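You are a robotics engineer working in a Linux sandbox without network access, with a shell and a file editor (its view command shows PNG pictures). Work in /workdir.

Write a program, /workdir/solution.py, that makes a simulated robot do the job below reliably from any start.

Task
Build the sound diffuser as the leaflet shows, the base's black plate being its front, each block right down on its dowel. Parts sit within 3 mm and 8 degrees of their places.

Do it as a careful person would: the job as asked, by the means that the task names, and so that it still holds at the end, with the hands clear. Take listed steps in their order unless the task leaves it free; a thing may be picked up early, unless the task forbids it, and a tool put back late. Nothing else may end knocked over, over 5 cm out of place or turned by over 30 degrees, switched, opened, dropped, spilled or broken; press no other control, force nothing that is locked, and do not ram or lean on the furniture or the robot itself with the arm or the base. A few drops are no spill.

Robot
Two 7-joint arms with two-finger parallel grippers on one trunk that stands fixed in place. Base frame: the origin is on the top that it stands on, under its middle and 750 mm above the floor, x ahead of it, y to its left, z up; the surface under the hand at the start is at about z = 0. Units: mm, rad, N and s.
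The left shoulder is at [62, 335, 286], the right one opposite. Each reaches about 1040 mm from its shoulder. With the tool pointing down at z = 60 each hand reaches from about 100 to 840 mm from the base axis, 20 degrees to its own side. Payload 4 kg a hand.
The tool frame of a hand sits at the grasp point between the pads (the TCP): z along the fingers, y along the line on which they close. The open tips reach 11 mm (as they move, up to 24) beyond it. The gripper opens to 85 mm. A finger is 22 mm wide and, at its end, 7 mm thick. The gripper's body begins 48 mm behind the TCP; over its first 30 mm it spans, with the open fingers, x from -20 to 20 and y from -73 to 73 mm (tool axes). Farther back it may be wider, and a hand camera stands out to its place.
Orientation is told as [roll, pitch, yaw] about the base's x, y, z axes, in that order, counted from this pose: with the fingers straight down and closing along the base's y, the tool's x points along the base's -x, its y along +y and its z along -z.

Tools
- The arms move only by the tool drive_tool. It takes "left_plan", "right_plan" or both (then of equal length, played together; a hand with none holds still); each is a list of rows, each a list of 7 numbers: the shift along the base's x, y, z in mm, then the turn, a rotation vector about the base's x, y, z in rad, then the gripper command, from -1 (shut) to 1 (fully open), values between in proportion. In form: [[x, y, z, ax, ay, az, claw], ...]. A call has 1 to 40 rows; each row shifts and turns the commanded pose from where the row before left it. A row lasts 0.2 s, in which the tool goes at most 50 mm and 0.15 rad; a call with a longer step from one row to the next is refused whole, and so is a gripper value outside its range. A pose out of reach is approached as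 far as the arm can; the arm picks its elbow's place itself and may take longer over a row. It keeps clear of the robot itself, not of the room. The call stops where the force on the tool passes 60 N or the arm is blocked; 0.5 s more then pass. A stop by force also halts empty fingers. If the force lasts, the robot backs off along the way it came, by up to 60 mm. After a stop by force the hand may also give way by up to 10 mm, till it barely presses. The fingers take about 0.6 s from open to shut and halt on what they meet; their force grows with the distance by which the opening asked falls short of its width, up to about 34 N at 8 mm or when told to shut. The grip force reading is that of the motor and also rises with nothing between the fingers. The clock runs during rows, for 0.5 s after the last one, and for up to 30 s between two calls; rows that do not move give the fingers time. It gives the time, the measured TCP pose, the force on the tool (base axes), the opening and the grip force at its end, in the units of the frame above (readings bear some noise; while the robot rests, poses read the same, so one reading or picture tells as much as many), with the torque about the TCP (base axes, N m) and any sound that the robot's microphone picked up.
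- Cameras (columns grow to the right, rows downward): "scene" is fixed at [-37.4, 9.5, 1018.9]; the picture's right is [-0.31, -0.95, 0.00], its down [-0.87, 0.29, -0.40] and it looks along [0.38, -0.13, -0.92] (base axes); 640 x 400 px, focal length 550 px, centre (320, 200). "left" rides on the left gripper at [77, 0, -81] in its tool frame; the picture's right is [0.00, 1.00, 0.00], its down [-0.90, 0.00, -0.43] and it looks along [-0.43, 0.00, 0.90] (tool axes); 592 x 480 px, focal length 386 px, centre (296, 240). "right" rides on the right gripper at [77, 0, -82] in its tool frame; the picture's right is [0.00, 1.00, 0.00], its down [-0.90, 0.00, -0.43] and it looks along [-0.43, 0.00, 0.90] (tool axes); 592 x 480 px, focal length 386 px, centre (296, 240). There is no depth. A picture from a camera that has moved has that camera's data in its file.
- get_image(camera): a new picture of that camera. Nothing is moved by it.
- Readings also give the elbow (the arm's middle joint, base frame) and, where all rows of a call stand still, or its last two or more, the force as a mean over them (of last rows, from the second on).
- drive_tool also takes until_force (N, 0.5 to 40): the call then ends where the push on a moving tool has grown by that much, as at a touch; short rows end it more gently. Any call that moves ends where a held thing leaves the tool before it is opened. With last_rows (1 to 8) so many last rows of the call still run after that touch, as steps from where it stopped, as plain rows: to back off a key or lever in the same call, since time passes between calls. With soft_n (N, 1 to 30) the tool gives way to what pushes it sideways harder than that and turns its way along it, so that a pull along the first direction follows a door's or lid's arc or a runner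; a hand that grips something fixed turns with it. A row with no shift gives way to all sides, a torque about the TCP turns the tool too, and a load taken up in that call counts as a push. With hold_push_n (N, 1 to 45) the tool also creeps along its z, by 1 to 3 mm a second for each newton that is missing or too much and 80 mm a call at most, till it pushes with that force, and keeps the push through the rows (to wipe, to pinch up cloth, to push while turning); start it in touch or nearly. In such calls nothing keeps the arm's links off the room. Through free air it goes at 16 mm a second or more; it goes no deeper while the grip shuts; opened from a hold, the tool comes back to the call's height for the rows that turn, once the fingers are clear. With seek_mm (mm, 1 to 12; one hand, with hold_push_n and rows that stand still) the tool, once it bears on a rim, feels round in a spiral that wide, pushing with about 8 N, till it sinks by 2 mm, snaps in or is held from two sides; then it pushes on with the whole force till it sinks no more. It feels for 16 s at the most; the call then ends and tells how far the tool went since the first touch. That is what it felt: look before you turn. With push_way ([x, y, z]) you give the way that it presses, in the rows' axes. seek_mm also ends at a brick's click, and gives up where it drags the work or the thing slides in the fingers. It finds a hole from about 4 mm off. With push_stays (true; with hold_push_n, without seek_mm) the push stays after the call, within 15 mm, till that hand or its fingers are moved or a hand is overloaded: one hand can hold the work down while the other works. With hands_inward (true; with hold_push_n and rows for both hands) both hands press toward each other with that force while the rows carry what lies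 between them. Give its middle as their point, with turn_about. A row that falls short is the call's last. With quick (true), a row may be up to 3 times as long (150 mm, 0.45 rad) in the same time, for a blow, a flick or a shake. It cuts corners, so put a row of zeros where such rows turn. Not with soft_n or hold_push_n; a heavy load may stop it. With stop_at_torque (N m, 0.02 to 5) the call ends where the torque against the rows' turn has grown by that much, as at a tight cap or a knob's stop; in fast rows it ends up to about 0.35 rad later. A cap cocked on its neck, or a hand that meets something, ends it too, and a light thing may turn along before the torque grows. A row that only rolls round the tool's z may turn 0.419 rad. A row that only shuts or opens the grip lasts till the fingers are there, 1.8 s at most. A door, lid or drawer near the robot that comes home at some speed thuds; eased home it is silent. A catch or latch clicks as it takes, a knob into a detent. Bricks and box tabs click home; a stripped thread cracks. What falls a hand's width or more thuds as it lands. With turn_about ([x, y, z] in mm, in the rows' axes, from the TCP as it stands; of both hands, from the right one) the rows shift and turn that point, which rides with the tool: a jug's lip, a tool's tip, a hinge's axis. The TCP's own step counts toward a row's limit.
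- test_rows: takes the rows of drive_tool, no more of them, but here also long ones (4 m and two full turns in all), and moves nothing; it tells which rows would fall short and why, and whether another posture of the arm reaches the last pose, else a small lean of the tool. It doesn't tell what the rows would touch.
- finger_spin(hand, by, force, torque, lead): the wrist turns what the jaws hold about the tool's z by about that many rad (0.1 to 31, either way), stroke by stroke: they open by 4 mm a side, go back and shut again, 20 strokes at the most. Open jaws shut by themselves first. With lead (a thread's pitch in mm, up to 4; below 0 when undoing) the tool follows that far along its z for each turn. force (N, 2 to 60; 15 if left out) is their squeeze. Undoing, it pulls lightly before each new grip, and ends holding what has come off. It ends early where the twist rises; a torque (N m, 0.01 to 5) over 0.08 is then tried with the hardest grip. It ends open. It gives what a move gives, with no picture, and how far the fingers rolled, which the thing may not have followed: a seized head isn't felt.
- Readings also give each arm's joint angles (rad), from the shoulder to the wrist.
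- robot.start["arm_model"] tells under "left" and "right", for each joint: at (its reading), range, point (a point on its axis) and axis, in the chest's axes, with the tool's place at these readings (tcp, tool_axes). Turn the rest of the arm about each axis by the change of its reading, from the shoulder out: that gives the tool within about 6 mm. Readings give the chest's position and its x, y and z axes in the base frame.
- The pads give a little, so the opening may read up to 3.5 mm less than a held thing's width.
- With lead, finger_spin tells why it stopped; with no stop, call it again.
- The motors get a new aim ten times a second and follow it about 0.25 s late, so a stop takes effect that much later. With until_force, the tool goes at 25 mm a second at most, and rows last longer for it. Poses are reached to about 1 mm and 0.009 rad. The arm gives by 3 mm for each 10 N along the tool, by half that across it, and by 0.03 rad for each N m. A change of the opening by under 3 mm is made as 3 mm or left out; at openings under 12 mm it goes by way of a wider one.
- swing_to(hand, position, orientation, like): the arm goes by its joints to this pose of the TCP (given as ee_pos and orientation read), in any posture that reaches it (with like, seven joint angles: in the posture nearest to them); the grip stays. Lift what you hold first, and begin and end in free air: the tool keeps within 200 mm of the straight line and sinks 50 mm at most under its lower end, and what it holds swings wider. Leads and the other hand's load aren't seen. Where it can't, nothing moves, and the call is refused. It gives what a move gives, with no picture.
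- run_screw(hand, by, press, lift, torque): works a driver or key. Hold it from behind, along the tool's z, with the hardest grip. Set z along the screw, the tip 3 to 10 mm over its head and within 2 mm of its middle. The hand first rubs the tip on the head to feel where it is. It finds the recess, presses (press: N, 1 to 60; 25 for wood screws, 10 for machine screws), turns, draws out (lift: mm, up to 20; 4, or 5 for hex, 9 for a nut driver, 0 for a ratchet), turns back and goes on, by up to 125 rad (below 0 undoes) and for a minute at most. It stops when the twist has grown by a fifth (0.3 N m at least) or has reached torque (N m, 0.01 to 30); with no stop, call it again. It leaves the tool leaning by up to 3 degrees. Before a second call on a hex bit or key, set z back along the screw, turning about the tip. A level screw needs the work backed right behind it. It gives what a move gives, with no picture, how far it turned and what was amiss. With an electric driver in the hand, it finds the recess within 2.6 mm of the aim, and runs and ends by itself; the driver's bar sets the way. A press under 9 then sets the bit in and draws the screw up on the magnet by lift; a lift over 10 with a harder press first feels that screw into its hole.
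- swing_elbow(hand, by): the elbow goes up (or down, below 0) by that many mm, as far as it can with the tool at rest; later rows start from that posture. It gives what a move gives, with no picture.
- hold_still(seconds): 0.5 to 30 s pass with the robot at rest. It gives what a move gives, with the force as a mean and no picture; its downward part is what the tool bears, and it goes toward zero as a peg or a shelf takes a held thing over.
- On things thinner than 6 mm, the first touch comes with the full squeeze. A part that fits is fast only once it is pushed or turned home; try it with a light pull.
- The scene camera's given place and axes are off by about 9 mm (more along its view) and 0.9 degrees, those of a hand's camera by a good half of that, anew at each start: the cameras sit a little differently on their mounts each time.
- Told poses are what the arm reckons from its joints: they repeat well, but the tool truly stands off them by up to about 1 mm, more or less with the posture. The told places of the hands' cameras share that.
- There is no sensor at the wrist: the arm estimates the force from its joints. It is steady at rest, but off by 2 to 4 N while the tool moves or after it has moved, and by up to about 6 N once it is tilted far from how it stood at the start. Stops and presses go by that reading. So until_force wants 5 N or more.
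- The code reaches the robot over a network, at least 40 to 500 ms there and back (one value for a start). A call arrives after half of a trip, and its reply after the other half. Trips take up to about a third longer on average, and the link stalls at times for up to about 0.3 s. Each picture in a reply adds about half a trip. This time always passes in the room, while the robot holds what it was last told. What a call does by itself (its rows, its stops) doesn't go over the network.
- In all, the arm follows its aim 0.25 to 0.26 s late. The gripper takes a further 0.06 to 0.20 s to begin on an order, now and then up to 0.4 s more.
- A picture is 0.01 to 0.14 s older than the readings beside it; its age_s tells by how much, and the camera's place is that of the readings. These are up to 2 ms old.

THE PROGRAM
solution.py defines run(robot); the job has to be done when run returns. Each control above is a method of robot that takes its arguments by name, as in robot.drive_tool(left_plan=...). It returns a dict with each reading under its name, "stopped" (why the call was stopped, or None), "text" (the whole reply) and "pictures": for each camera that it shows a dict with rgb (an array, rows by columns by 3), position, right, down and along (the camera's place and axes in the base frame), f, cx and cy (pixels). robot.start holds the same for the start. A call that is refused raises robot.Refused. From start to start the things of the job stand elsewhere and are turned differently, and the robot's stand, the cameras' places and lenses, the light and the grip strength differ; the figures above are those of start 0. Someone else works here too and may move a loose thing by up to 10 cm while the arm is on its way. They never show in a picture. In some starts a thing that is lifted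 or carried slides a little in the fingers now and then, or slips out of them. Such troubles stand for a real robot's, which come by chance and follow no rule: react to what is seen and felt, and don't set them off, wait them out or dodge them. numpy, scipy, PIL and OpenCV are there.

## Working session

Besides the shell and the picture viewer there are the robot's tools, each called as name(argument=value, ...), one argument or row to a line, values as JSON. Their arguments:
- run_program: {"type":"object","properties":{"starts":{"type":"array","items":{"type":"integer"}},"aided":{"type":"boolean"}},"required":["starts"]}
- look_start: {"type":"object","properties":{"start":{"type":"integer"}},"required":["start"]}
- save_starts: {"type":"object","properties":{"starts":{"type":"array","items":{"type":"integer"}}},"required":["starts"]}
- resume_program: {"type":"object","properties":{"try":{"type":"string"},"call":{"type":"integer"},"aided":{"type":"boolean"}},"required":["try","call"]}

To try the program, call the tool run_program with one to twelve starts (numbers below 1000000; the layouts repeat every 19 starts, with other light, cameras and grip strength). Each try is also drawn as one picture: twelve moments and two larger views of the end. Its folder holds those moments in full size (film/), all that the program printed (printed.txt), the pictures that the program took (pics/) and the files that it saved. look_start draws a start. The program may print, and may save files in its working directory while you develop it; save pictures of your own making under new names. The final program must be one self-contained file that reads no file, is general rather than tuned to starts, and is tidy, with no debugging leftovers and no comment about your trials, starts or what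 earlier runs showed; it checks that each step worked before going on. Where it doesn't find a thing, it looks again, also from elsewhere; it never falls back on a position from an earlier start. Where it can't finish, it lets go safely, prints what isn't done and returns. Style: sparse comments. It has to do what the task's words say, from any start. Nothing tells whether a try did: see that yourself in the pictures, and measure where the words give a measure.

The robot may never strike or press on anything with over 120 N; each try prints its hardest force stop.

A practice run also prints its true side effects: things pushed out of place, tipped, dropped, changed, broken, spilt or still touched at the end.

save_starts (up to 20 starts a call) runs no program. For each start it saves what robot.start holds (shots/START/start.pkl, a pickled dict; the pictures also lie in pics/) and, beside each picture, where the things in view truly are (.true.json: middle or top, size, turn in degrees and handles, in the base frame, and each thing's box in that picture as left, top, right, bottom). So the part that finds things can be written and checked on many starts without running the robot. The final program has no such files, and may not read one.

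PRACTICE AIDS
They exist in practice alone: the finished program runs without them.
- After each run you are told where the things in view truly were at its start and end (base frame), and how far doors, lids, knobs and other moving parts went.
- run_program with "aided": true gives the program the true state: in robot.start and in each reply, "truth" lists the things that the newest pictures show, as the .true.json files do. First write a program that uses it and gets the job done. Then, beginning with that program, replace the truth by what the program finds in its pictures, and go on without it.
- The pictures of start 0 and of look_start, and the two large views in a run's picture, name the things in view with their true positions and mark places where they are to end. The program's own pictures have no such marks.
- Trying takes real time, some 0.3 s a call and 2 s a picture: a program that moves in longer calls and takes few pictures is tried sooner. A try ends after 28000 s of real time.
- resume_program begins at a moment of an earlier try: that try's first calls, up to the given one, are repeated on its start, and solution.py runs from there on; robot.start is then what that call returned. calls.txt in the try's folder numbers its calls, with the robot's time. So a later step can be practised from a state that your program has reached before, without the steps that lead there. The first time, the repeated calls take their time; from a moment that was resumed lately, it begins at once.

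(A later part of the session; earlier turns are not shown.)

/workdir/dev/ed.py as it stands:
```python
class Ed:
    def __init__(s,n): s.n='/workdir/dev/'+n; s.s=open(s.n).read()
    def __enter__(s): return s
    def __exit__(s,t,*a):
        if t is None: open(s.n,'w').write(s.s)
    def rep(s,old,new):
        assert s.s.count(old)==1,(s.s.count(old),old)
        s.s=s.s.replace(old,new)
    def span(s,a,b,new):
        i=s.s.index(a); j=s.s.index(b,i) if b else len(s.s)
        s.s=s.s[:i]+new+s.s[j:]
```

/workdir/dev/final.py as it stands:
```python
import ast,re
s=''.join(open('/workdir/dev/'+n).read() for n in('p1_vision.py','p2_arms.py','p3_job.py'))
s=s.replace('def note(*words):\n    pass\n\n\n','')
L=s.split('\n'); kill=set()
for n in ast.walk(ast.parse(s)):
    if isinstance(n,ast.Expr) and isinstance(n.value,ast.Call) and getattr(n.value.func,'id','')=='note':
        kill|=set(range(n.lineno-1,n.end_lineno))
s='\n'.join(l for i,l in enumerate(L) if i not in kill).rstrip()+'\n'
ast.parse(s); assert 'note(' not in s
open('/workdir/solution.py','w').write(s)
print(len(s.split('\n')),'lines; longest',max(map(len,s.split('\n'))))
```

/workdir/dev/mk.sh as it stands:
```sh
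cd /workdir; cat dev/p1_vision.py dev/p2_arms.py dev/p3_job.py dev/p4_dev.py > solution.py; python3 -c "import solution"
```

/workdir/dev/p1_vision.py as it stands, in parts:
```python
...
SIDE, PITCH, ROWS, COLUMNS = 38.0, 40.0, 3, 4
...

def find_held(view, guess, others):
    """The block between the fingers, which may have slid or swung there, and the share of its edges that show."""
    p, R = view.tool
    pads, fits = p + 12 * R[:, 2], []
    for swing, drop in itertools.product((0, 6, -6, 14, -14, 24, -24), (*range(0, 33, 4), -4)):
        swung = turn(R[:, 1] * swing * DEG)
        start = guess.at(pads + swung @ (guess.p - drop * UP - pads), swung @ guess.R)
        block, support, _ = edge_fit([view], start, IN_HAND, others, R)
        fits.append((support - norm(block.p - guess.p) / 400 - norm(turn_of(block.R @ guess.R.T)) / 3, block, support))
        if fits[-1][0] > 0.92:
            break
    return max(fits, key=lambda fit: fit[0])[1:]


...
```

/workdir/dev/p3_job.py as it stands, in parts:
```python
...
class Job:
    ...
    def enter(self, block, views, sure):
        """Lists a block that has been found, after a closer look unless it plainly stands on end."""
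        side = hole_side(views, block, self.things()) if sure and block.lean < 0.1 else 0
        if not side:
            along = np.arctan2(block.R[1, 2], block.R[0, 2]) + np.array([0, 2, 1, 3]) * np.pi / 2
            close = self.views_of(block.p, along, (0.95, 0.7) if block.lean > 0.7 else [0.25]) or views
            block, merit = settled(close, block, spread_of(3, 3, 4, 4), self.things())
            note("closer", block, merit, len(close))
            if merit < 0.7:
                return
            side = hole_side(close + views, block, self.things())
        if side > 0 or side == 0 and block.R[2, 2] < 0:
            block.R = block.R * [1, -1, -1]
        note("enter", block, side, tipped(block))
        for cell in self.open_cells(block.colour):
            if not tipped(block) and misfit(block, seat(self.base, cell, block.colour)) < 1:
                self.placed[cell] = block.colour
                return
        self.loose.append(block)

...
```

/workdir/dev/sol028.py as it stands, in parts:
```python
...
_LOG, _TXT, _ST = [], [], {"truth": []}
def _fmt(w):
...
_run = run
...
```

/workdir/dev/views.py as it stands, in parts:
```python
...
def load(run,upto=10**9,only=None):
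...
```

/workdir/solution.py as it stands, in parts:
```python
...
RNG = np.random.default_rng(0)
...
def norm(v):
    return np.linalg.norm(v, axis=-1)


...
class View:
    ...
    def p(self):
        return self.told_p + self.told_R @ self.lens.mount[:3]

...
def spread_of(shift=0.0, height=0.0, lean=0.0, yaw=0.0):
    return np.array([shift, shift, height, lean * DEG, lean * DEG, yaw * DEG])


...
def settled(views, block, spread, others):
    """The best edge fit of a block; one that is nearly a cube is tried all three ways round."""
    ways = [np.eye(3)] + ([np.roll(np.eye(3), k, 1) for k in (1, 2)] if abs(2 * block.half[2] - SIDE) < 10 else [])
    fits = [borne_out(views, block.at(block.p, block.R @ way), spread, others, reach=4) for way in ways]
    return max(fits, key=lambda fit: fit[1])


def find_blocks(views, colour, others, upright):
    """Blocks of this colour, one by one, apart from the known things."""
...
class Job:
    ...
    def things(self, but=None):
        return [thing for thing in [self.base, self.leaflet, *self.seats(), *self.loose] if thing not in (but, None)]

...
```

```bash
cd /workdir; cat > dev/t19.py <<'E'
import sys,pickle,importlib.util,numpy as np,time,copy
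from multiprocessing import Pool
def one(d):
    spec=importlib.util.spec_from_file_location('S',f'runs/{d}/solution.py'); S=importlib.util.module_from_spec(spec); spec.loader.exec_module(S)
    st,log=pickle.load(open(f'runs/{d}/log.pkl','rb'))
    class Done(BaseException): pass
    class R:
        start=st; Refused=KeyError; i=0
        def __getattr__(s,name):
            def f(**k):
                if R.i>=min(len(log),LIM[d]) or log[R.i][0]!=name: raise Done()
                R.i+=1; r=log[R.i-1][2]
                if name=='get_image' and r.get('truth'): S._ST['truth']=r['truth']
                return r
            return f
    out=[]
    def note(*w):
        if w[0]=='closer' and w[2]<0.9:
            L=sys._getframe(1).f_locals; job,close,block=L['self'],L['close'],L['block']
            state=copy.deepcopy(S.RNG.bit_generator.state); t=time.time()
            out.append(f'{d} [{R.i}] old {S._fmt(block)} {w[2]:.2f}')
            for up in (True,False):
                for b in S.find_blocks(close,block.colour,job.things(),up):
                    if S.norm(b.p-block.p)<S.SIDE/2:
                        b2,m=S.settled(close,b,S.spread_of(3,3,4,4),job.things())
                        out.append(f'      anew {up} {S._fmt(b2)} {m:.2f}')
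            out.append(f'      {time.time()-t:.1f}s')
            S.RNG.bit_generator.state=state
    S.note=note
    try: S._run(R())
    except Done: pass
    except Exception as e: out.append(f'{d} exc {e!r}')
    return '\n'.join(out+[f'{d} to {R.i}'])
LIM={'036_start19016':120,'028_start101':125,'028_start177':125,'028_start103':110,'030_start9':120,'031_start105':215,'031_start109':285,'032_start112':300}
if __name__=='__main__':
    with Pool(2) as p:
        for r in p.imap(one,list(LIM)): print(r,flush=True)
E
OMP_NUM_THREADS=1 timeout 560 python dev/t19.py
```

```text
036_start19016 [116] old <white [ 369.4 -361.8   25. ] yaw 88.7 lean 16.2> 0.63
      anew True <white [ 367.  -361.6   21. ] yaw 88.3 lean 0.2> 0.89
      1.8s
036_start19016 to 120
028_start101 [121] old <white [ 390.3 -358.6   20.8] yaw -86.6 lean 2.3 err [-0.7 -0.6  0.8] 0.4 t0> 0.83
      anew True <white [ 390.2 -358.6   20.8] yaw 3.4 lean 1.7 err [-0.8 -0.6  0.8] 0.4 t0> 0.84
      anew False <white [ 390.2 -358.6   20.8] yaw -86.6 lean 1.7 err [-0.8 -0.6  0.8] 0.4 t0> 0.84
      2.2s
028_start101 to 125
028_start177 [123] old <white [ 392.  -358.3   22.3] yaw 92.4 lean 6.9 err [ 1.  -0.3  2.3] -0.6 t0> 0.78
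      anew True <white [ 390.6 -358.4   21.5] yaw -87.0 lean 0.3 err [-0.4 -0.4  1.5] 0.0 t0> 0.98
      anew False <white [ 390.6 -358.4   21.5] yaw -87.0 lean 0.4 err [-0.4 -0.4  1.5] 0.0 t0> 0.98
      1.7s
028_start177 to 125
028_start103 [104] old <white [ 520.8 -213.3   38.3] yaw -177.9 lean 55.1 err [139.8 143.7  18.3] 1.1 t0> 0.23
      0.3s
028_start103 to 110
030_start9 [115] old <white [ 515.6 -216.5   28.7] yaw 2.9 lean 28.8 err [149.6 140.5   8.7] 1.9 t0> 0.31
      0.2s
030_start9 to 120
031_start105 [112] old <white [ 331.1 -358.5   20.2] yaw 1.1 lean 3.8 err [ 0.1 -1.5  0.2] 0.1 t0> 0.90
      anew True <white [ 331.1 -357.7   20.6] yaw -89.0 lean 0.5 err [ 0.1 -0.7  0.6] -0.0 t0> 0.98
      anew False <white [ 331.1 -357.7   20.6] yaw -89.0 lean 0.5 err [ 0.1 -0.7  0.6] -0.0 t0> 0.98
      1.3s
031_start105 [211] old <white [180.7 169.1  23.7] yaw -128.7 lean 12.0 err [-1.3  1.1  3.7] 0.3 t180> 0.57
      anew True <white [183.  167.2  20.3] yaw 141.2 lean 0.8 err [ 1.  -0.8  0.3] 0.2 t180> 0.99
      1.9s
031_start105 to 215
031_start109 [281] old <white [415.7 -89.6  30.1] yaw 99.3 lean 42.6 err [107.7 215.4  10.1] 7.3 t0> 0.39
      0.9s
031_start109 to 285
032_start112 [253] old <yellow [ 214.9 -128.    58.1] yaw 99.9 lean 4.3 err [-0.1  2.   2.1] -0.1 t0> 0.71
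      anew False <yellow [ 214.4 -130.6   56.9] yaw 99.8 lean 0.7 err [-0.6 -0.6  0.9] -0.2 t0> 0.95
      3.3s
032_start112 [293] old <yellow [239.5 -44.4  66.8] yaw -170.3 lean 10.0 err [-0.5  0.6 10.8] -0.3 t0> 0.57
      anew False <yellow [240.5 -43.8  56.5] yaw 10.4 lean 0.6 err [0.5 1.2 0.5] 0.4 t0> 0.91
      2.5s
032_start112 to 300
```

```bash
cd /workdir/dev; python - <<'E'
from ed import Ed
with Ed('p1_vision.py') as e:
    e.rep('''def find_held(view, guess, others):''','''def refound(views, block, others):
    """The block refitted in closer views; where it fits badly, it is searched for afresh."""
    fits = [settled(views, block, spread_of(3, 3, 4, 4), others)]
    for upright in (True, False):
        if max(merit for _, merit in fits) < 0.9:
            found = [b for b in find_blocks(views, block.colour, others, upright) if norm(b.p - block.p) < SIDE / 2]
            fits += [settled(views, b, spread_of(3, 3, 4, 4), others) for b in found]
    return max(fits, key=lambda fit: fit[1])


def find_held(view, guess, others):''')
with Ed('p3_job.py') as e:
    e.rep("block, merit = settled(close, block, spread_of(3, 3, 4, 4), self.things())","block, merit = refound(close, block, self.things())")
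s=open('/workdir/dev/final.py').read()
if 'n{4' not in s:
    s=s.replace("ast.parse(s); assert","s=re.sub(r'\\n{4,}','\\n\\n\\n',s)\nast.parse(s); assert")
    open('/workdir/dev/final.py','w').write(s)
E
cd ..; python dev/final.py; python -m pyflakes solution.py 2>&1 | head; diff solution.py dev/final_v2.py; sh dev/mk.sh
```

```text
1527 lines; longest 120
python3.13: No module named pyflakes
517,526d516
< def refound(views, block, others):
<     """The block refitted in closer views; where it fits badly, it is searched for afresh."""
<     fits = [settled(views, block, spread_of(3, 3, 4, 4), others)]
<     for upright in (True, False):
<         if max(merit for _, merit in fits) < 0.9:
<             found = [b for b in find_blocks(views, block.colour, others, upright) if norm(b.p - block.p) < SIDE / 2]
<             fits += [settled(views, b, spread_of(3, 3, 4, 4), others) for b in found]
<     return max(fits, key=lambda fit: fit[1])
< 
< 
621a612
> 
1093c1084
<             block, merit = refound(close, block, self.things())
---
>             block, merit = settled(close, block, spread_of(3, 3, 4, 4), self.things())
```

run_program(
  starts=[19016,177,105],
)

```text
start 19016: the program ran to its end; ended at 1016 s after 728 calls; force stops 0; side effects: none; picture: runs/037_start19016/film.png
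truly, at the start (base frame, mm): diffuser base middle [264.0, -108.0, 21.0], turned -93.0 degrees; yellow block middle [239.0, 245.0, 32.0], turned -88.0 degrees; blue block middle [381.0, 245.0, 56.0], turned -90.0 degrees; white block middle [229.0, -284.0, 20.0], turned -94.0 degrees; red block middle [310.0, 245.0, 44.0], turned -87.0 degrees; white block middle [239.0, 173.0, 20.0], turned -89.0 degrees; red block middle [300.0, -287.0, 44.0], turned -93.0 degrees; blue block middle [371.0, -289.0, 56.0], turned -95.0 degrees; yellow block middle [226.0, -356.0, 32.0], turned -90.0 degrees; blue block middle [381.0, 173.0, 56.0], turned -90.0 degrees; yellow block middle [297.0, -359.0, 32.0], turned -94.0 degrees; red block middle [310.0, 173.0, 44.0], turned -87.0 degrees; white block middle [368.0, -361.0, 20.0], turned -91.0 degrees; purple lead middle [334.0, -541.0, 4.0]; leaflet middle [607.0, -91.0, 133.0], turned -98.0 degrees; orange lead middle [334.0, -601.0, 4.0]
truly, at the end (base frame, mm): diffuser base middle [264.0, -108.0, 21.0], turned -93.0 degrees; yellow block middle [262.0, -168.0, 56.0], turned -93.0 degrees; blue block middle [263.0, -128.0, 80.0], turned -93.0 degrees; white block middle [224.0, -126.0, 44.0], turned -93.0 degrees; red block middle [222.0, -165.0, 68.0], turned -94.0 degrees; white block middle [268.0, -48.0, 44.0], turned -93.0 degrees; red block middle [304.0, -130.0, 68.0], turned -3.0 degrees; blue block middle [308.0, -50.0, 80.0], turned -3.0 degrees; yellow block middle [305.0, -90.0, 56.0], turned -93.0 degrees; blue block middle [226.0, -86.0, 80.0], turned 177.0 degrees; yellow block middle [228.0, -46.0, 56.0], turned -2.0 degrees; red block middle [266.0, -88.0, 68.0], turned -93.0 degrees; white block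 middle [302.0, -169.0, 44.0], turned -3.0 degrees; white lead middle [335.0, -481.0, 4.0]; purple lead middle [334.0, -541.0, 4.0]; white plug middle [242.0, -501.0, 7.0], turned -90.0 degrees

start 177: the program ran to its end; ended at 649 s after 537 calls; force stops 0; side effects: none; picture: runs/037_start177/film.png
truly, at the start (base frame, mm): diffuser base middle [282.0, -113.0, 21.0], turned -98.0 degrees; yellow block middle [239.0, 245.0, 32.0], turned -88.0 degrees; blue block middle [381.0, 245.0, 56.0], turned -90.0 degrees; white block middle [246.0, -291.0, 20.0], turned -90.0 degrees; red block middle [310.0, 245.0, 44.0], turned -87.0 degrees; white block middle [239.0, 173.0, 20.0], turned -89.0 degrees; red block middle [317.0, -289.0, 44.0], turned -89.0 degrees; blue block middle [388.0, -286.0, 56.0], turned -91.0 degrees; yellow block middle [249.0, -363.0, 32.0], turned -86.0 degrees; blue block middle [381.0, 173.0, 56.0], turned -90.0 degrees; yellow block middle [320.0, -361.0, 32.0], turned -90.0 degrees; red block middle [310.0, 173.0, 44.0], turned -87.0 degrees; white block middle [391.0, -358.0, 20.0], turned -87.0 degrees; leaflet middle [597.0, -92.0, 133.0], turned -95.0 degrees; purple lead middle [334.0, -541.0, 4.0]; orange lead middle [334.0, -601.0, 4.0]
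truly, at the end (base frame, mm): diffuser base middle [282.0, -113.0, 21.0], turned -98.0 degrees; yellow block middle [274.0, -172.0, 56.0], turned -98.0 degrees; blue block middle [280.0, -133.0, 80.0], turned 171.0 degrees; white block middle [241.0, -127.0, 44.0], turned -99.0 degrees; red block middle [235.0, -167.0, 68.0], turned -98.0 degrees; white block middle [291.0, -54.0, 44.0], turned -98.0 degrees; red block middle [319.0, -139.0, 68.0], turned 172.0 degrees; blue block middle [246.0, -88.0, 80.0], turned -98.0 degrees; yellow block middle [252.0, -48.0, 56.0], turned -8.0 degrees; blue block middle [331.0, -60.0, 80.0], turned -99.0 degrees; yellow block middle [326.0, -99.0, 56.0], turned -98.0 degrees; red block middle [286.0, -93.0, 68.0], turned -99.0 degrees; white block middle [314.0, -178.0, 44.0], turned -8.0 degrees; white lead middle [335.0, -481.0, 4.0]; purple lead middle [334.0, -541.0, 4.0]; white plug middle [242.0, -501.0, 7.0], turned -90.0 degrees

start 105: the program ran to its end; ended at 764 s after 609 calls; force stops 0; side effects: none; picture: runs/037_start105/film.png
truly, at the start (base frame, mm): diffuser base middle [258.0, -108.0, 21.0], turned -112.0 degrees; yellow block middle [173.0, 242.0, 32.0], turned -88.0 degrees; white block middle [189.0, -285.0, 20.0], turned -92.0 degrees; red block middle [244.0, 242.0, 44.0], turned -87.0 degrees; white block middle [174.0, 170.0, 20.0], turned -89.0 degrees; red block middle [260.0, -285.0, 44.0], turned -91.0 degrees; blue block middle [331.0, -285.0, 56.0], turned -93.0 degrees; yellow block middle [189.0, -357.0, 32.0], turned -88.0 degrees; blue block middle [316.0, 170.0, 56.0], turned -90.0 degrees; yellow block middle [260.0, -357.0, 32.0], turned -92.0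 degrees; red block middle [245.0, 170.0, 44.0], turned -87.0 degrees; white block middle [331.0, -357.0, 20.0], turned -89.0 degrees; leaflet middle [525.0, -64.0, 133.0], turned -80.0 degrees; white lead middle [285.0, -481.0, 4.0]; purple lead middle [284.0, -541.0, 4.0]; white plug middle [192.0, -461.0, 7.0], turned -90.0 degrees
truly, at the end (base frame, mm): diffuser base middle [258.0, -108.0, 21.0], turned -112.0 degrees; yellow block middle [304.0, -104.0, 56.0], turned -112.0 degrees; blue block middle [252.0, -127.0, 80.0], turned -112.0 degrees; white block middle [282.0, -53.0, 44.0], turned -112.0 degrees; red block middle [200.0, -149.0, 68.0], turned 68.0 degrees; white block middle [274.0, -179.0, 44.0], turned -111.0 degrees; red block middle [289.0, -142.0, 68.0], turned -22.0 degrees; blue block middle [229.0, -75.0, 80.0], turned -112.0 degrees; yellow block middle [244.0, -38.0, 56.0], turned -22.0 degrees; blue block middle [319.0, -68.0, 80.0], turned -112.0 degrees; yellow block middle [237.0, -164.0, 56.0], turned -22.0 degrees; red block middle [266.0, -90.0, 68.0], turned -112.0 degrees; white block middle [215.0, -112.0, 44.0], turned 69.0 degrees; white lead middle [285.0, -481.0, 4.0]; purple lead middle [284.0, -541.0, 4.0]; orange lead middle [284.0, -601.0, 4.0]
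```

```bash
cd /workdir; python dev/final.py; for d in runs/037_*; do echo "== $d"; grep "TROUBLE\|STOP\|closer\|gone\|set down\|nudge\|shove" $d/notes.txt | cut -c1-170; done; grep -n "candidate" runs/037_start19016/notes.txt | awk '$(NF-1)<0.86' | cut -c1-120 | head -50
```

```text
1527 lines; longest 120
== runs/037_start105
[129] closer <white [ 331.2 -357.6   20.1] yaw 1.1 lean 0.5> 0.94 4
[369] STOP drive_tool stopped in row 3 (right hand): the held thing left the tool; the commanded pose is now the measured one [[331.30 -284.40 216.80]] 
[369] TROUBLE a block slipped out of the fingers
[433] closer <blue [ 272.  -283.1   23.6] yaw 84.4 lean 89.9> 1.00 3
[493] set down [0.   0.   0.84]
[514] set down [0.   0.   0.88]
== runs/037_start177
[131] closer <white [ 390.5 -358.3   20.4] yaw 3.4 lean 0.2> 0.91 4
[212] TROUBLE the fingers met something
== runs/037_start19016
[187] nudge [-1.  -0.5  0. ] 0
[278] STOP drive_tool stopped in row 4 (right hand): the held thing left the tool; the commanded pose is now the measured one [[308.30 170.70 196.60]] 
[278] TROUBLE a block slipped out of the fingers
[386] STOP drive_tool stopped in row 3 (left hand): the held thing left the tool; the commanded pose is now the measured one [[379.70 171.60 215.10]] 
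[386] TROUBLE a block slipped out of the fingers
[464] closer <blue [321.4 118.3  29.8] yaw -22.2 lean 80.3> 0.99 4
[522] STOP drive_tool stopped in row 9 (left hand): the held thing left the tool; the commanded pose is now the measured one [[271.20 108.70 90.60]] 
[522] TROUBLE a block slipped out of the fingers
[612] closer <blue [287.6  94.7  25.5] yaw 107.6 lean 90.0> 0.96 4
[627] set down [0.   0.   1.37]
46:[88]   candidate True <white [ 526.6 -124.7   21.2] yaw -8.3 lean 90.0> 1.05 0.27 2
51:[88]   candidate True <white [ 527.2 -123.8   20.4] yaw 12.5 lean 90.0> 1.37 0.25 3
52:[88]   candidate True <white [561.5 101.7  18.6] yaw -75.8 lean 90.0> 0.65 0.72 2
236:[436]   candidate True <blue [330.8 147.7  56.6] yaw 153.0 lean 0.7> 1.53 0.36 4
237:[436]   candidate True <blue [331.2 148.2  54.5] yaw 152.3 lean 0.7> 1.56 0.34 4
238:[436]   candidate True <blue [330.9 148.5  53.9] yaw 61.4 lean 0.8> 1.55 0.35 4
239:[436]   candidate True <blue [252.4 330.   54.9] yaw 90.2 lean 0.0> 0.02 0 1
240:[436]   candidate True <blue [331.  147.8  56.2] yaw -117.6 lean 0.8> 1.53 0.32 4
286:[584]   candidate True <blue [289.9  96.5  54.1] yaw 151.4 lean 0.2> 1.21 0.36 4
287:[584]   candidate True <blue [290.9  95.2  54.6] yaw 178.4 lean 0.4> 1.19 0.32 4
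288:[584]   candidate True <blue [290.   95.1  52.3] yaw 88.5 lean 0.2> 1.22 0.32 4
289:[584]   candidate True <blue [289.7  94.9  54.7] yaw -1.4 lean 0.4> 1.20 0.33 4
```

```bash
cd /workdir; awk -F'[][]' '$2>=195 && $2<=275' runs/037_start177/notes.txt | cut -c1-190; python - <<'E'
import pickle,numpy as np
st,L=pickle.load(open('runs/037_start177/log.pkl','rb'))
for i in range(204,216):
    n,k,r=L[i]
    print(i+1,n,{a:(len(b) if isinstance(b,list) else b) for a,b in k.items()},r.get('stopped'),[ (h,r.get(h+'_ee_pos'),r.get(h+'_ft_force')) for h in('left','right') if h+'_plan' in k])
E
grep -c "fingers met" runs/0[23]*/notes.txt | grep -v ":0"
```

```text
[195] lowered (2, 2) True 0.37 [-0.4 -0.9  2.2]
[198] track base <wood [ 282.2 -114.    17.4] yaw -8.2 lean 0.0> 1.00
[198] seated (2, 2) [-0.11  0.21  0.08] -0.39 1.00 1
[204] move right <yellow [ 321.  -360.8   31.2] yaw 0.2 lean 0.1> to [324.66 -99.91  56.  ] cost 3.69 90.15 171.75 0.11 0.02 58.00 False
[210] confirm <yellow [ 319.2 -360.3   32. ] yaw 0.4 lean 0.2> [-1.77  0.51  0.82] 1.00
[210]   hole 1 2.04 0.98
[210]   hole -1 0.45 None
[212] TROUBLE the fingers met something
[254] track base <wood [ 282.3 -113.7   17.5] yaw -8.2 lean 0.1> 1.00
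[254]   candidate True <yellow [ 359.8 -338.8   33.7] yaw 89.3 lean 0.2> 2.50 0.93 3
[254]   hole 1 1.89 0.98
[254]   hole -1 0.45 None
[254] enter <yellow [ 359.8 -338.8   33.7] yaw 89.3 lean 0.2> -1 0
[262] move right <yellow [ 359.8 -338.8   33.7] yaw 89.3 lean 0.2> to [324.74 -99.65  56.  ] cost 3.68 -90.72 -98.23 0.15 0.17 58.00 False
[269] confirm <yellow [ 359.8 -338.9   32.7] yaw 89.9 lean 0.2> [ 0.05 -0.03 -0.95] 1.00
[269]   hole 1 2.06 0.97
[269]   hole -1 0.45 None
[272] confirm <yellow [ 360.1 -339.1   32.7] yaw 90.1 lean 0.1> [ 0.25 -0.2  -0.05] 1.00
[273] gripped 38.00
205 drive_tool {'right_plan': 2} None [('right', [349.2, -464.9, 299.8], [-0.6, -0.3, 0.3])]
206 drive_tool {'right_plan': 3} None [('right', [340.6, -434.0, 261.3], [-0.7, 0.0, 0.5])]
207 drive_tool {'right_plan': 3} None [('right', [332.0, -402.9, 224.3], [0.0, -0.5, 0.4])]
208 drive_tool {'right_plan': 3} None [('right', [322.9, -372.2, 186.8], [0.2, 0.1, 0.3])]
209 drive_tool {'right_plan': 2} None [('right', [320.2, -361.9, 139.1], [-0.3, -0.4, 0.6])]
210 get_image {'camera': 'right'} None []
211 drive_tool {'right_plan': 1} None [('right', [319.0, -361.0, 139.8], [0.1, -0.5, 0.2])]
212 drive_tool {'right_plan': 13, 'until_force': 7.0} stopped in row 11 (right hand): the force on the tool changed by as much as was asked; the commanded pose now lies on the row's line, as far along as the tool got [('right', [319.4, -361.5, 79.8], [-1.2, 0.4, 1.7])]
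213 drive_tool {'right_plan': 2} None [('right', [318.0, -361.8, 142.4], [0.4, 0.8, -0.4])]
214 drive_tool {'right_plan': 1} None [('right', [319.3, -361.2, 174.2], [-0.6, 0.0, -0.6])]
215 test_rows {'right_plan': 7} None [('right', None, None)]
216 drive_tool {'right_plan': 3} None [('right', [318.7, -359.9, 174.1], [-1.3, 1.3, -0.1])]
runs/021_start16/notes.txt:1
runs/027_start165/notes.txt:1
runs/028_start177/notes.txt:1
runs/028_start188/notes.txt:1
runs/029_start133/notes.txt:1
runs/029_start188/notes.txt:1
runs/037_start177/notes.txt:1
```

```bash
cd /workdir; python dev/final.py; cp solution.py dev/final_v3.py; python -c "import solution"; grep -n "open(\|note\|pickle\|truth\|print(" solution.py; grep -n "#" solution.py | grep -v "# ----"
```

```text
1527 lines; longest 120
1365:            self.lower_and_open(arm, [*self.free_spots(block, 1, target), self.origin.p][0])
1367:    def lower_and_open(self, arm, spot):
1515:                    self.lower_and_open(arm, self.origin.p)
1525:        print(f"Not finished: {trouble}. Not done (row from the back, column from the left): {cells}")
15:# The parts, in mm. The base's x runs from its front to its back.
186:        # Overexposure hides how warm a colour is, and whether it is wood or white.
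339:        if reach.max() < 3.5:  # Blur leaves an edge in its place only in linear light.
369:            if lens:  # The arm's own error shifts each view a little.
```

run_program(
  starts=[38000,38001,38002,38003,38008,38009,38013,38014,38015,38016],
)

```text
start 38000: the program ran to its end; ended at 638 s after 439 calls; force stops 0; side effects: none; picture: runs/038_start38000/film.png
truly, at the start (base frame, mm): diffuser base middle [290.0, -121.0, 21.0], turned -83.0 degrees; yellow block middle [239.0, 245.0, 32.0], turned -88.0 degrees; white block middle [233.0, -282.0, 20.0], turned -96.0 degrees; red block middle [310.0, 245.0, 44.0], turned -87.0 degrees; white block middle [239.0, 173.0, 20.0], turned -89.0 degrees; red block middle [304.0, -287.0, 44.0], turned -95.0 degrees; blue block middle [375.0, -292.0, 56.0], turned -97.0 degrees; yellow block middle [228.0, -354.0, 32.0], turned -92.0 degrees; blue block middle [381.0, 173.0, 56.0], turned -90.0 degrees; yellow block middle [299.0, -359.0, 32.0], turned -96.0 degrees; red block middle [310.0, 173.0, 44.0], turned -87.0 degrees; white block middle [370.0, -364.0, 20.0], turned -93.0 degrees; leaflet middle [577.0, -83.0, 133.0], turned -94.0 degrees; purple lead middle [334.0, -541.0, 4.0]; white lead middle [335.0, -481.0, 4.0]; orange lead middle [334.0, -601.0, 4.0]
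truly, at the end (base frame, mm): diffuser base middle [290.0, -121.0, 21.0], turned -83.0 degrees; yellow block middle [298.0, -180.0, 56.0], turned -83.0 degrees; blue block middle [248.0, -105.0, 80.0], turned -83.0 degrees; white block middle [253.0, -145.0, 44.0], turned -173.0 degrees; red block middle [258.0, -185.0, 68.0], turned -84.0 degrees; white block middle [284.0, -61.0, 44.0], turned -83.0 degrees; red block middle [333.0, -135.0, 68.0], turned 7.0 degrees; blue block middle [323.0, -57.0, 80.0], turned -83.0 degrees; yellow block middle [328.0, -96.0, 56.0], turned -83.0 degrees; blue block middle [293.0, -140.0, 80.0], turned -83.0 degrees; yellow block middle [244.0, -65.0, 56.0], turned 7.0 degrees; red block middle [289.0, -100.0, 68.0], turned -83.0 degrees; white block middle [338.0, -175.0, 44.0], turned 6.0 degrees; white lead middle [335.0, -481.0, 4.0]; purple lead middle [334.0, -541.0, 4.0]; white plug middle [242.0, -501.0, 7.0], turned -90.0 degrees

start 38001: the program ran to its end; ended at 704 s after 477 calls; force stops 0; side effects: none; picture: runs/038_start38001/film.png
truly, at the start (base frame, mm): diffuser base middle [287.0, -110.0, 21.0], turned -99.0 degrees; yellow block middle [239.0, 245.0, 32.0], turned -88.0 degrees; blue block middle [381.0, 245.0, 56.0], turned -90.0 degrees; white block middle [241.0, -281.0, 20.0], turned -92.0 degrees; red block middle [310.0, 245.0, 44.0], turned -87.0 degrees; white block middle [239.0, 173.0, 20.0], turned -89.0 degrees; red block middle [312.0, -282.0, 44.0], turned -91.0 degrees; blue block middle [383.0, -282.0, 56.0], turned -93.0 degrees; yellow block middle [241.0, -353.0, 32.0], turned -88.0 degrees; blue block middle [381.0, 173.0, 56.0], turned -90.0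 degrees; yellow block middle [312.0, -354.0, 32.0], turned -92.0 degrees; red block middle [310.0, 173.0, 44.0], turned -87.0 degrees; white block middle [383.0, -354.0, 20.0], turned -89.0 degrees; white lead middle [335.0, -481.0, 4.0]; purple lead middle [334.0, -541.0, 4.0]; white plug middle [242.0, -461.0, 7.0], turned -90.0 degrees
truly, at the end (base frame, mm): diffuser base middle [287.0, -110.0, 21.0], turned -99.0 degrees; yellow block middle [278.0, -170.0, 56.0], turned -99.0 degrees; blue block middle [251.0, -85.0, 80.0], turned -99.0 degrees; white block middle [245.0, -124.0, 44.0], turned -99.0 degrees; red block middle [239.0, -163.0, 68.0], turned -99.0 degrees; white block middle [298.0, -51.0, 44.0], turned -99.0 degrees; red block middle [324.0, -136.0, 68.0], turned -9.0 degrees; blue block middle [284.0, -130.0, 80.0], turned -9.0 degrees; yellow block middle [330.0, -97.0, 56.0], turned -99.0 degrees; blue block middle [337.0, -57.0, 80.0], turned -99.0 degrees; yellow block middle [258.0, -45.0, 56.0], turned -9.0 degrees; red block middle [291.0, -91.0, 68.0], turned -99.0 degrees; white block middle [318.0, -176.0, 44.0], turned -9.0 degrees; white lead middle [335.0, -481.0, 4.0]; yellow lead middle [334.0, 449.0, 4.0]; purple lead middle [334.0, -541.0, 4.0]

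start 38002: the program ran to its end; ended at 698 s after 486 calls; force stops 0; side effects: none; picture: runs/038_start38002/film.png
truly, at the start (base frame, mm): diffuser base middle [280.0, -115.0, 21.0], turned -90.0 degrees; yellow block middle [239.0, 245.0, 32.0], turned -88.0 degrees; blue block middle [381.0, 245.0, 56.0], turned -90.0 degrees; white block middle [234.0, -295.0, 20.0], turned -87.0 degrees; red block middle [310.0, 245.0, 44.0], turned -87.0 degrees; white block middle [239.0, 173.0, 20.0], turned -89.0 degrees; red block middle [305.0, -289.0, 44.0], turned -86.0 degrees; blue block middle [376.0, -282.0, 56.0], turned -88.0 degrees; yellow block middle [241.0, -367.0, 32.0], turned -83.0 degrees; blue block middle [381.0, 173.0, 56.0], turned -90.0 degrees; yellow block middle [312.0, -360.0, 32.0], turned -87.0 degrees; red block middle [310.0, 173.0, 44.0], turned -87.0 degrees; white block middle [382.0, -354.0, 20.0], turned -84.0 degrees; leaflet middle [569.0, -88.0, 133.0], turned -95.0 degrees; purple lead middle [334.0, -541.0, 4.0]; white lead middle [335.0, -481.0, 4.0]
truly, at the end (base frame, mm): diffuser base middle [280.0, -115.0, 21.0], turned -90.0 degrees; yellow block middle [321.0, -95.0, 56.0], turned -90.0 degrees; blue block middle [241.0, -95.0, 80.0], turned -90.0 degrees; white block middle [321.0, -175.0, 44.0], turned -90.0 degrees; red block middle [241.0, -175.0, 68.0], turned -89.0 degrees; white block middle [280.0, -55.0, 44.0], turned -90.0 degrees; red block middle [321.0, -135.0, 68.0], turned -89.0 degrees; blue block middle [320.0, -55.0, 80.0], turned -90.0 degrees; yellow block middle [241.0, -55.0, 56.0], turned 0.0 degrees; blue block middle [281.0, -135.0, 80.0], turned -180.0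 degrees; yellow block middle [281.0, -175.0, 56.0], turned 0.0 degrees; red block middle [280.0, -95.0, 68.0], turned -90.0 degrees; white block middle [241.0, -135.0, 44.0], turned 0.0 degrees; white lead middle [335.0, -481.0, 4.0]; yellow lead middle [334.0, 449.0, 4.0]; purple lead middle [334.0, -541.0, 4.0]

start 38003: the program ran to its end; ended at 569 s after 429 calls; force stops 0; side effects: none; picture: runs/038_start38003/film.png
truly, at the start (base frame, mm): diffuser base middle [199.0, -65.0, 21.0], turned -85.0 degrees; yellow block middle [189.0, 295.0, 32.0], turned -88.0 degrees; blue block middle [331.0, 295.0, 56.0], turned -90.0 degrees; white block middle [189.0, -247.0, 20.0], turned -84.0 degrees; red block middle [260.0, 295.0, 44.0], turned -87.0 degrees; white block middle [189.0, 223.0, 20.0], turned -89.0 degrees; red block middle [259.0, -237.0, 44.0], turned -83.0 degrees; blue block middle [329.0, -227.0, 56.0], turned -85.0 degrees; yellow block middle [199.0, -319.0, 32.0], turned -80.0 degrees; blue block middle [331.0, 223.0, 56.0], turned -90.0 degrees; yellow block middle [269.0, -309.0, 32.0], turned -84.0 degrees; red block middle [260.0, 223.0, 44.0], turned -87.0 degrees; white block middle [339.0, -298.0, 20.0], turned -81.0 degrees; leaflet middle [537.0, -34.0, 133.0], turned -87.0 degrees; white lead middle [285.0, -431.0, 4.0]; purple lead middle [284.0, -491.0, 4.0]
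truly, at the end (base frame, mm): diffuser base middle [199.0, -65.0, 21.0], turned -85.0 degrees; yellow block middle [155.0, -8.0, 56.0], turned -85.0 degrees; blue block middle [158.0, -48.0, 80.0], turned -175.0 degrees; white block middle [162.0, -89.0, 44.0], turned -175.0 degrees; red block middle [198.0, -45.0, 68.0], turned -85.0 degrees; white block middle [245.0, -121.0, 44.0], turned -85.0 degrees; red block middle [165.0, -128.0, 68.0], turned -85.0 degrees; blue block middle [202.0, -84.0, 80.0], turned 5.0 degrees; yellow block middle [205.0, -124.0, 56.0], turned -85.0 degrees; blue block middle [235.0, -1.0, 80.0], turned -85.0 degrees; yellow block middle [238.0, -41.0, 56.0], turned -85.0 degrees; red block middle [242.0, -81.0, 68.0], turned 5.0 degrees; white block middle [194.0, -5.0, 44.0], turned -85.0 degrees; yellow lead middle [284.0, 499.0, 4.0]; purple lead middle [284.0, -491.0, 4.0]; blue lead middle [284.0, 439.0, 4.0]

start 38008: the program ran to its end; ended at 515 s after 444 calls; force stops 0; side effects: none; picture: runs/038_start38008/film.png
truly, at the start (base frame, mm): diffuser base middle [266.0, -114.0, 21.0], turned -102.0 degrees; yellow block middle [209.0, 242.0, 32.0], turned -88.0 degrees; blue block middle [351.0, 241.0, 56.0], turned -90.0 degrees; white block middle [239.0, -285.0, 20.0], turned -92.0 degrees; red block middle [280.0, 242.0, 44.0], turned -87.0 degrees; white block middle [208.0, 170.0, 20.0], turned -89.0 degrees; red block middle [310.0, -285.0, 44.0], turned -91.0 degrees; blue block middle [381.0, -285.0, 56.0], turned -93.0 degrees; yellow block middle [239.0, -357.0, 32.0], turned -88.0 degrees; blue block middle [350.0, 169.0, 56.0], turned -90.0 degrees; yellow block middle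 [310.0, -357.0, 32.0], turned -92.0 degrees; red block middle [279.0, 170.0, 44.0], turned -87.0 degrees; white block middle [381.0, -357.0, 20.0], turned -89.0 degrees; leaflet middle [593.0, -64.0, 133.0], turned -85.0 degrees; white lead middle [335.0, -481.0, 4.0]; purple lead middle [334.0, -541.0, 4.0]
truly, at the end (base frame, mm): diffuser base middle [266.0, -114.0, 21.0], turned -102.0 degrees; yellow block middle [255.0, -173.0, 56.0], turned -102.0 degrees; blue block middle [232.0, -87.0, 80.0], turned -102.0 degrees; white block middle [224.0, -126.0, 44.0], turned -102.0 degrees; red block middle [216.0, -165.0, 68.0], turned -102.0 degrees; white block middle [280.0, -56.0, 44.0], turned -102.0 degrees; red block middle [302.0, -142.0, 68.0], turned -12.0 degrees; blue block middle [263.0, -134.0, 80.0], turned -12.0 degrees; yellow block middle [310.0, -103.0, 56.0], turned -103.0 degrees; blue block middle [319.0, -64.0, 80.0], turned -102.0 degrees; yellow block middle [240.0, -47.0, 56.0], turned -102.0 degrees; red block middle [271.0, -95.0, 68.0], turned -102.0 degrees; white block middle [294.0, -181.0, 44.0], turned -12.0 degrees; white lead middle [335.0, -481.0, 4.0]; yellow lead middle [334.0, 449.0, 4.0]; purple lead middle [334.0, -541.0, 4.0]

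start 38009: the program ran to its end; ended at 585 s after 452 calls; force stops 0; side effects: none; picture: runs/038_start38009/film.png
truly, at the start (base frame, mm): diffuser base middle [269.0, -112.0, 21.0], turned -92.0 degrees; yellow block middle [232.0, 244.0, 32.0], turned -90.0 degrees; blue block middle [374.0, 240.0, 56.0], turned -92.0 degrees; white block middle [223.0, -286.0, 20.0], turned -92.0 degrees; red block middle [303.0, 242.0, 44.0], turned -89.0 degrees; white block middle [230.0, 172.0, 20.0], turned -91.0 degrees; red block middle [294.0, -286.0, 44.0], turned -91.0 degrees; blue block middle [365.0, -285.0, 56.0], turned -93.0 degrees; yellow block middle [224.0, -358.0, 32.0], turned -88.0 degrees; blue block middle [372.0, 168.0, 56.0], turned -92.0 degrees; yellow block middle [295.0, -358.0, 32.0], turned -92.0 degrees; red block middle [301.0, 170.0, 44.0], turned -89.0 degrees; white block middle [366.0, -357.0, 20.0], turned -89.0 degrees; leaflet middle [591.0, -80.0, 133.0], turned -88.0 degrees; white lead middle [335.0, -481.0, 4.0]; purple lead middle [334.0, -541.0, 4.0]
truly, at the end (base frame, mm): diffuser base middle [269.0, -112.0, 21.0], turned -92.0 degrees; yellow block middle [310.0, -93.0, 56.0], turned -92.0 degrees; blue block middle [269.0, -132.0, 80.0], turned 177.0 degrees; white block middle [272.0, -52.0, 44.0], turned -92.0 degrees; red block middle [228.0, -171.0, 68.0], turned -92.0 degrees; white block middle [229.0, -130.0, 44.0], turned -92.0 degrees; red block middle [309.0, -133.0, 68.0], turned 179.0 degrees; blue block middle [230.0, -91.0, 80.0], turned -92.0 degrees; yellow block middle [232.0, -51.0, 56.0], turned -2.0 degrees; blue block middle [312.0, -53.0, 80.0], turned 178.0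 degrees; yellow block middle [268.0, -172.0, 56.0], turned -2.0 degrees; red block middle [271.0, -92.0, 68.0], turned -92.0 degrees; white block middle [307.0, -174.0, 44.0], turned -2.0 degrees; white lead middle [335.0, -481.0, 4.0]; yellow lead middle [334.0, 449.0, 4.0]; purple lead middle [334.0, -541.0, 4.0]

start 38013: the program ran to its end; ended at 495 s after 422 calls; force stops 0; side effects: none; picture: runs/038_start38013/film.png
truly, at the start (base frame, mm): diffuser base middle [303.0, -106.0, 21.0], turned -101.0 degrees; yellow block middle [239.0, 245.0, 32.0], turned -88.0 degrees; blue block middle [381.0, 245.0, 56.0], turned -90.0 degrees; white block middle [230.0, -282.0, 20.0], turned -92.0 degrees; red block middle [310.0, 245.0, 44.0], turned -87.0 degrees; white block middle [239.0, 173.0, 20.0], turned -89.0 degrees; red block middle [301.0, -282.0, 44.0], turned -91.0 degrees; blue block middle [372.0, -282.0, 56.0], turned -93.0 degrees; yellow block middle [229.0, -354.0, 32.0], turned -88.0 degrees; blue block middle [381.0, 173.0, 56.0], turned -90.0 degrees; yellow block middle [300.0, -354.0, 32.0], turned -92.0 degrees; red block middle [310.0, 173.0, 44.0], turned -87.0 degrees; white block middle [371.0, -354.0, 20.0], turned -89.0 degrees; leaflet middle [603.0, -37.0, 133.0], turned -88.0 degrees; purple lead middle [334.0, -541.0, 4.0]; white lead middle [335.0, -481.0, 4.0]
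truly, at the end (base frame, mm): diffuser base middle [303.0, -106.0, 21.0], turned -101.0 degrees; yellow block middle [293.0, -165.0, 56.0], turned -101.0 degrees; blue block middle [269.0, -79.0, 80.0], turned -101.0 degrees; white block middle [262.0, -118.0, 44.0], turned -101.0 degrees; red block middle [253.0, -158.0, 68.0], turned -101.0 degrees; white block middle [316.0, -48.0, 44.0], turned -101.0 degrees; red block middle [340.0, -134.0, 68.0], turned -11.0 degrees; blue block middle [300.0, -126.0, 80.0], turned -11.0 degrees; yellow block middle [347.0, -94.0, 56.0], turned -101.0 degrees; blue block middle [355.0, -55.0, 80.0], turned -100.0 degrees; yellow block middle [277.0, -40.0, 56.0], turned -10.0 degrees; red block middle [308.0, -87.0, 68.0], turned -101.0 degrees; white block middle [332.0, -173.0, 44.0], turned -11.0 degrees; white lead middle [335.0, -481.0, 4.0]; purple lead middle [334.0, -541.0, 4.0]; white plug middle [242.0, -501.0, 7.0], turned -90.0 degrees

start 38014: the program ran to its end; ended at 552 s after 454 calls; force stops 0; side effects: none; picture: runs/038_start38014/film.png
truly, at the start (base frame, mm): diffuser base middle [199.0, -59.0, 21.0], turned -109.0 degrees; yellow block middle [189.0, 295.0, 32.0], turned -88.0 degrees; blue block middle [331.0, 295.0, 56.0], turned -90.0 degrees; white block middle [165.0, -236.0, 20.0], turned -91.0 degrees; red block middle [260.0, 295.0, 44.0], turned -87.0 degrees; white block middle [189.0, 223.0, 20.0], turned -89.0 degrees; red block middle [236.0, -234.0, 44.0], turned -90.0 degrees; blue block middle [307.0, -233.0, 56.0], turned -92.0 degrees; yellow block middle [166.0, -308.0, 32.0], turned -87.0 degrees; blue block middle [331.0, 223.0, 56.0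], turned -90.0 degrees; yellow block middle [237.0, -306.0, 32.0], turned -91.0 degrees; red block middle [260.0, 223.0, 44.0], turned -87.0 degrees; white block middle [308.0, -305.0, 20.0], turned -88.0 degrees; leaflet middle [509.0, -49.0, 133.0], turned -91.0 degrees; white lead middle [285.0, -431.0, 4.0]; purple lead middle [284.0, -491.0, 4.0]
truly, at the end (base frame, mm): diffuser base middle [199.0, -59.0, 21.0], turned -109.0 degrees; yellow block middle [181.0, 10.0, 56.0], turned -109.0 degrees; blue block middle [168.0, -27.0, 80.0], turned -109.0 degrees; white block middle [155.0, -65.0, 44.0], turned -110.0 degrees; red block middle [206.0, -41.0, 68.0], turned -109.0 degrees; white block middle [218.0, -129.0, 44.0], turned -19.0 degrees; red block middle [142.0, -103.0, 68.0], turned -109.0 degrees; blue block middle [193.0, -78.0, 80.0], turned -109.0 degrees; yellow block middle [180.0, -116.0, 56.0], turned -108.0 degrees; blue block middle [257.0, -16.0, 80.0], turned -111.0 degrees; yellow block middle [244.0, -54.0, 56.0], turned -109.0 degrees; red block middle [231.0, -91.0, 68.0], turned -18.0 degrees; white block middle [220.0, -3.0, 44.0], turned -109.0 degrees; purple lead middle [284.0, -491.0, 4.0]; yellow lead middle [284.0, 499.0, 4.0]; blue lead middle [284.0, 439.0, 4.0]

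start 38015: the program ran to its end; ended at 578 s after 474 calls; force stops 0; side effects: none; picture: runs/038_start38015/film.png
truly, at the start (base frame, mm): diffuser base middle [275.0, -118.0, 21.0], turned -96.0 degrees; yellow block middle [239.0, 245.0, 32.0], turned -88.0 degrees; blue block middle [381.0, 245.0, 56.0], turned -90.0 degrees; white block middle [225.0, -286.0, 20.0], turned -92.0 degrees; red block middle [310.0, 245.0, 44.0], turned -87.0 degrees; white block middle [239.0, 173.0, 20.0], turned -89.0 degrees; red block middle [296.0, -285.0, 44.0], turned -91.0 degrees; blue block middle [367.0, -285.0, 56.0], turned -93.0 degrees; yellow block middle [225.0, -358.0, 32.0], turned -88.0 degrees; blue block middle [381.0, 173.0, 56.0], turned -90.0 degrees; yellow block middle [296.0, -357.0, 32.0], turned -92.0 degrees; red block middle [310.0, 173.0, 44.0], turned -87.0 degrees; white block middle [367.0, -357.0, 20.0], turned -89.0 degrees; white lead middle [335.0, -481.0, 4.0]; purple lead middle [334.0, -541.0, 4.0]; orange lead middle [334.0, -601.0, 4.0]
truly, at the end (base frame, mm): diffuser base middle [275.0, -118.0, 21.0], turned -96.0 degrees; yellow block middle [270.0, -178.0, 56.0], turned -96.0 degrees; blue block middle [238.0, -94.0, 80.0], turned -96.0 degrees; white block middle [234.0, -134.0, 44.0], turned -96.0 degrees; red block middle [230.0, -174.0, 68.0], turned -97.0 degrees; white block middle [282.0, -58.0, 44.0], turned -96.0 degrees; red block middle [313.0, -142.0, 68.0], turned -6.0 degrees; blue block middle [274.0, -139.0, 80.0], turned -96.0 degrees; yellow block middle [318.0, -102.0, 56.0], turned -95.0 degrees; blue block middle [321.0, -62.0, 80.0], turned -96.0 degrees; yellow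 block middle [242.0, -55.0, 56.0], turned -6.0 degrees; red block middle [278.0, -98.0, 68.0], turned -96.0 degrees; white block middle [310.0, -182.0, 44.0], turned -6.0 degrees; white lead middle [335.0, -481.0, 4.0]; yellow lead middle [334.0, 449.0, 4.0]; purple lead middle [334.0, -541.0, 4.0]

start 38016: the program ran to its end; ended at 519 s after 436 calls; force stops 0; side effects: none; picture: runs/038_start38016/film.png
truly, at the start (base frame, mm): diffuser base middle [264.0, -108.0, 21.0], turned -93.0 degrees; yellow block middle [239.0, 245.0, 32.0], turned -88.0 degrees; blue block middle [381.0, 245.0, 56.0], turned -90.0 degrees; white block middle [229.0, -284.0, 20.0], turned -94.0 degrees; red block middle [310.0, 245.0, 44.0], turned -87.0 degrees; white block middle [239.0, 173.0, 20.0], turned -89.0 degrees; red block middle [300.0, -287.0, 44.0], turned -93.0 degrees; blue block middle [371.0, -289.0, 56.0], turned -95.0 degrees; yellow block middle [226.0, -356.0, 32.0], turned -90.0 degrees; blue block middle [381.0, 173.0, 56.0], turned -90.0 degrees; yellow block middle [297.0, -359.0, 32.0], turned -94.0 degrees; red block middle [310.0, 173.0, 44.0], turned -87.0 degrees; white block middle [368.0, -361.0, 20.0], turned -91.0 degrees; leaflet middle [607.0, -91.0, 133.0], turned -98.0 degrees; white lead middle [335.0, -481.0, 4.0]; purple lead middle [334.0, -541.0, 4.0]
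truly, at the end (base frame, mm): diffuser base middle [264.0, -108.0, 21.0], turned -93.0 degrees; yellow block middle [262.0, -168.0, 56.0], turned -92.0 degrees; blue block middle [226.0, -86.0, 80.0], turned -93.0 degrees; white block middle [224.0, -126.0, 44.0], turned 177.0 degrees; red block middle [222.0, -165.0, 68.0], turned -93.0 degrees; white block middle [268.0, -48.0, 44.0], turned -92.0 degrees; red block middle [304.0, -129.0, 68.0], turned -2.0 degrees; blue block middle [264.0, -128.0, 80.0], turned -92.0 degrees; yellow block middle [306.0, -90.0, 56.0], turned -92.0 degrees; blue block middle [308.0, -50.0, 80.0], turned -93.0 degrees; yellow block middle [228.0, -46.0, 56.0], turned -2.0 degrees; red block middle [266.0, -88.0, 68.0], turned -92.0 degrees; white block middle [301.0, -169.0, 44.0], turned -2.0 degrees; white lead middle [335.0, -481.0, 4.0]; yellow lead middle [334.0, 449.0, 4.0]; purple lead middle [334.0, -541.0, 4.0]
```

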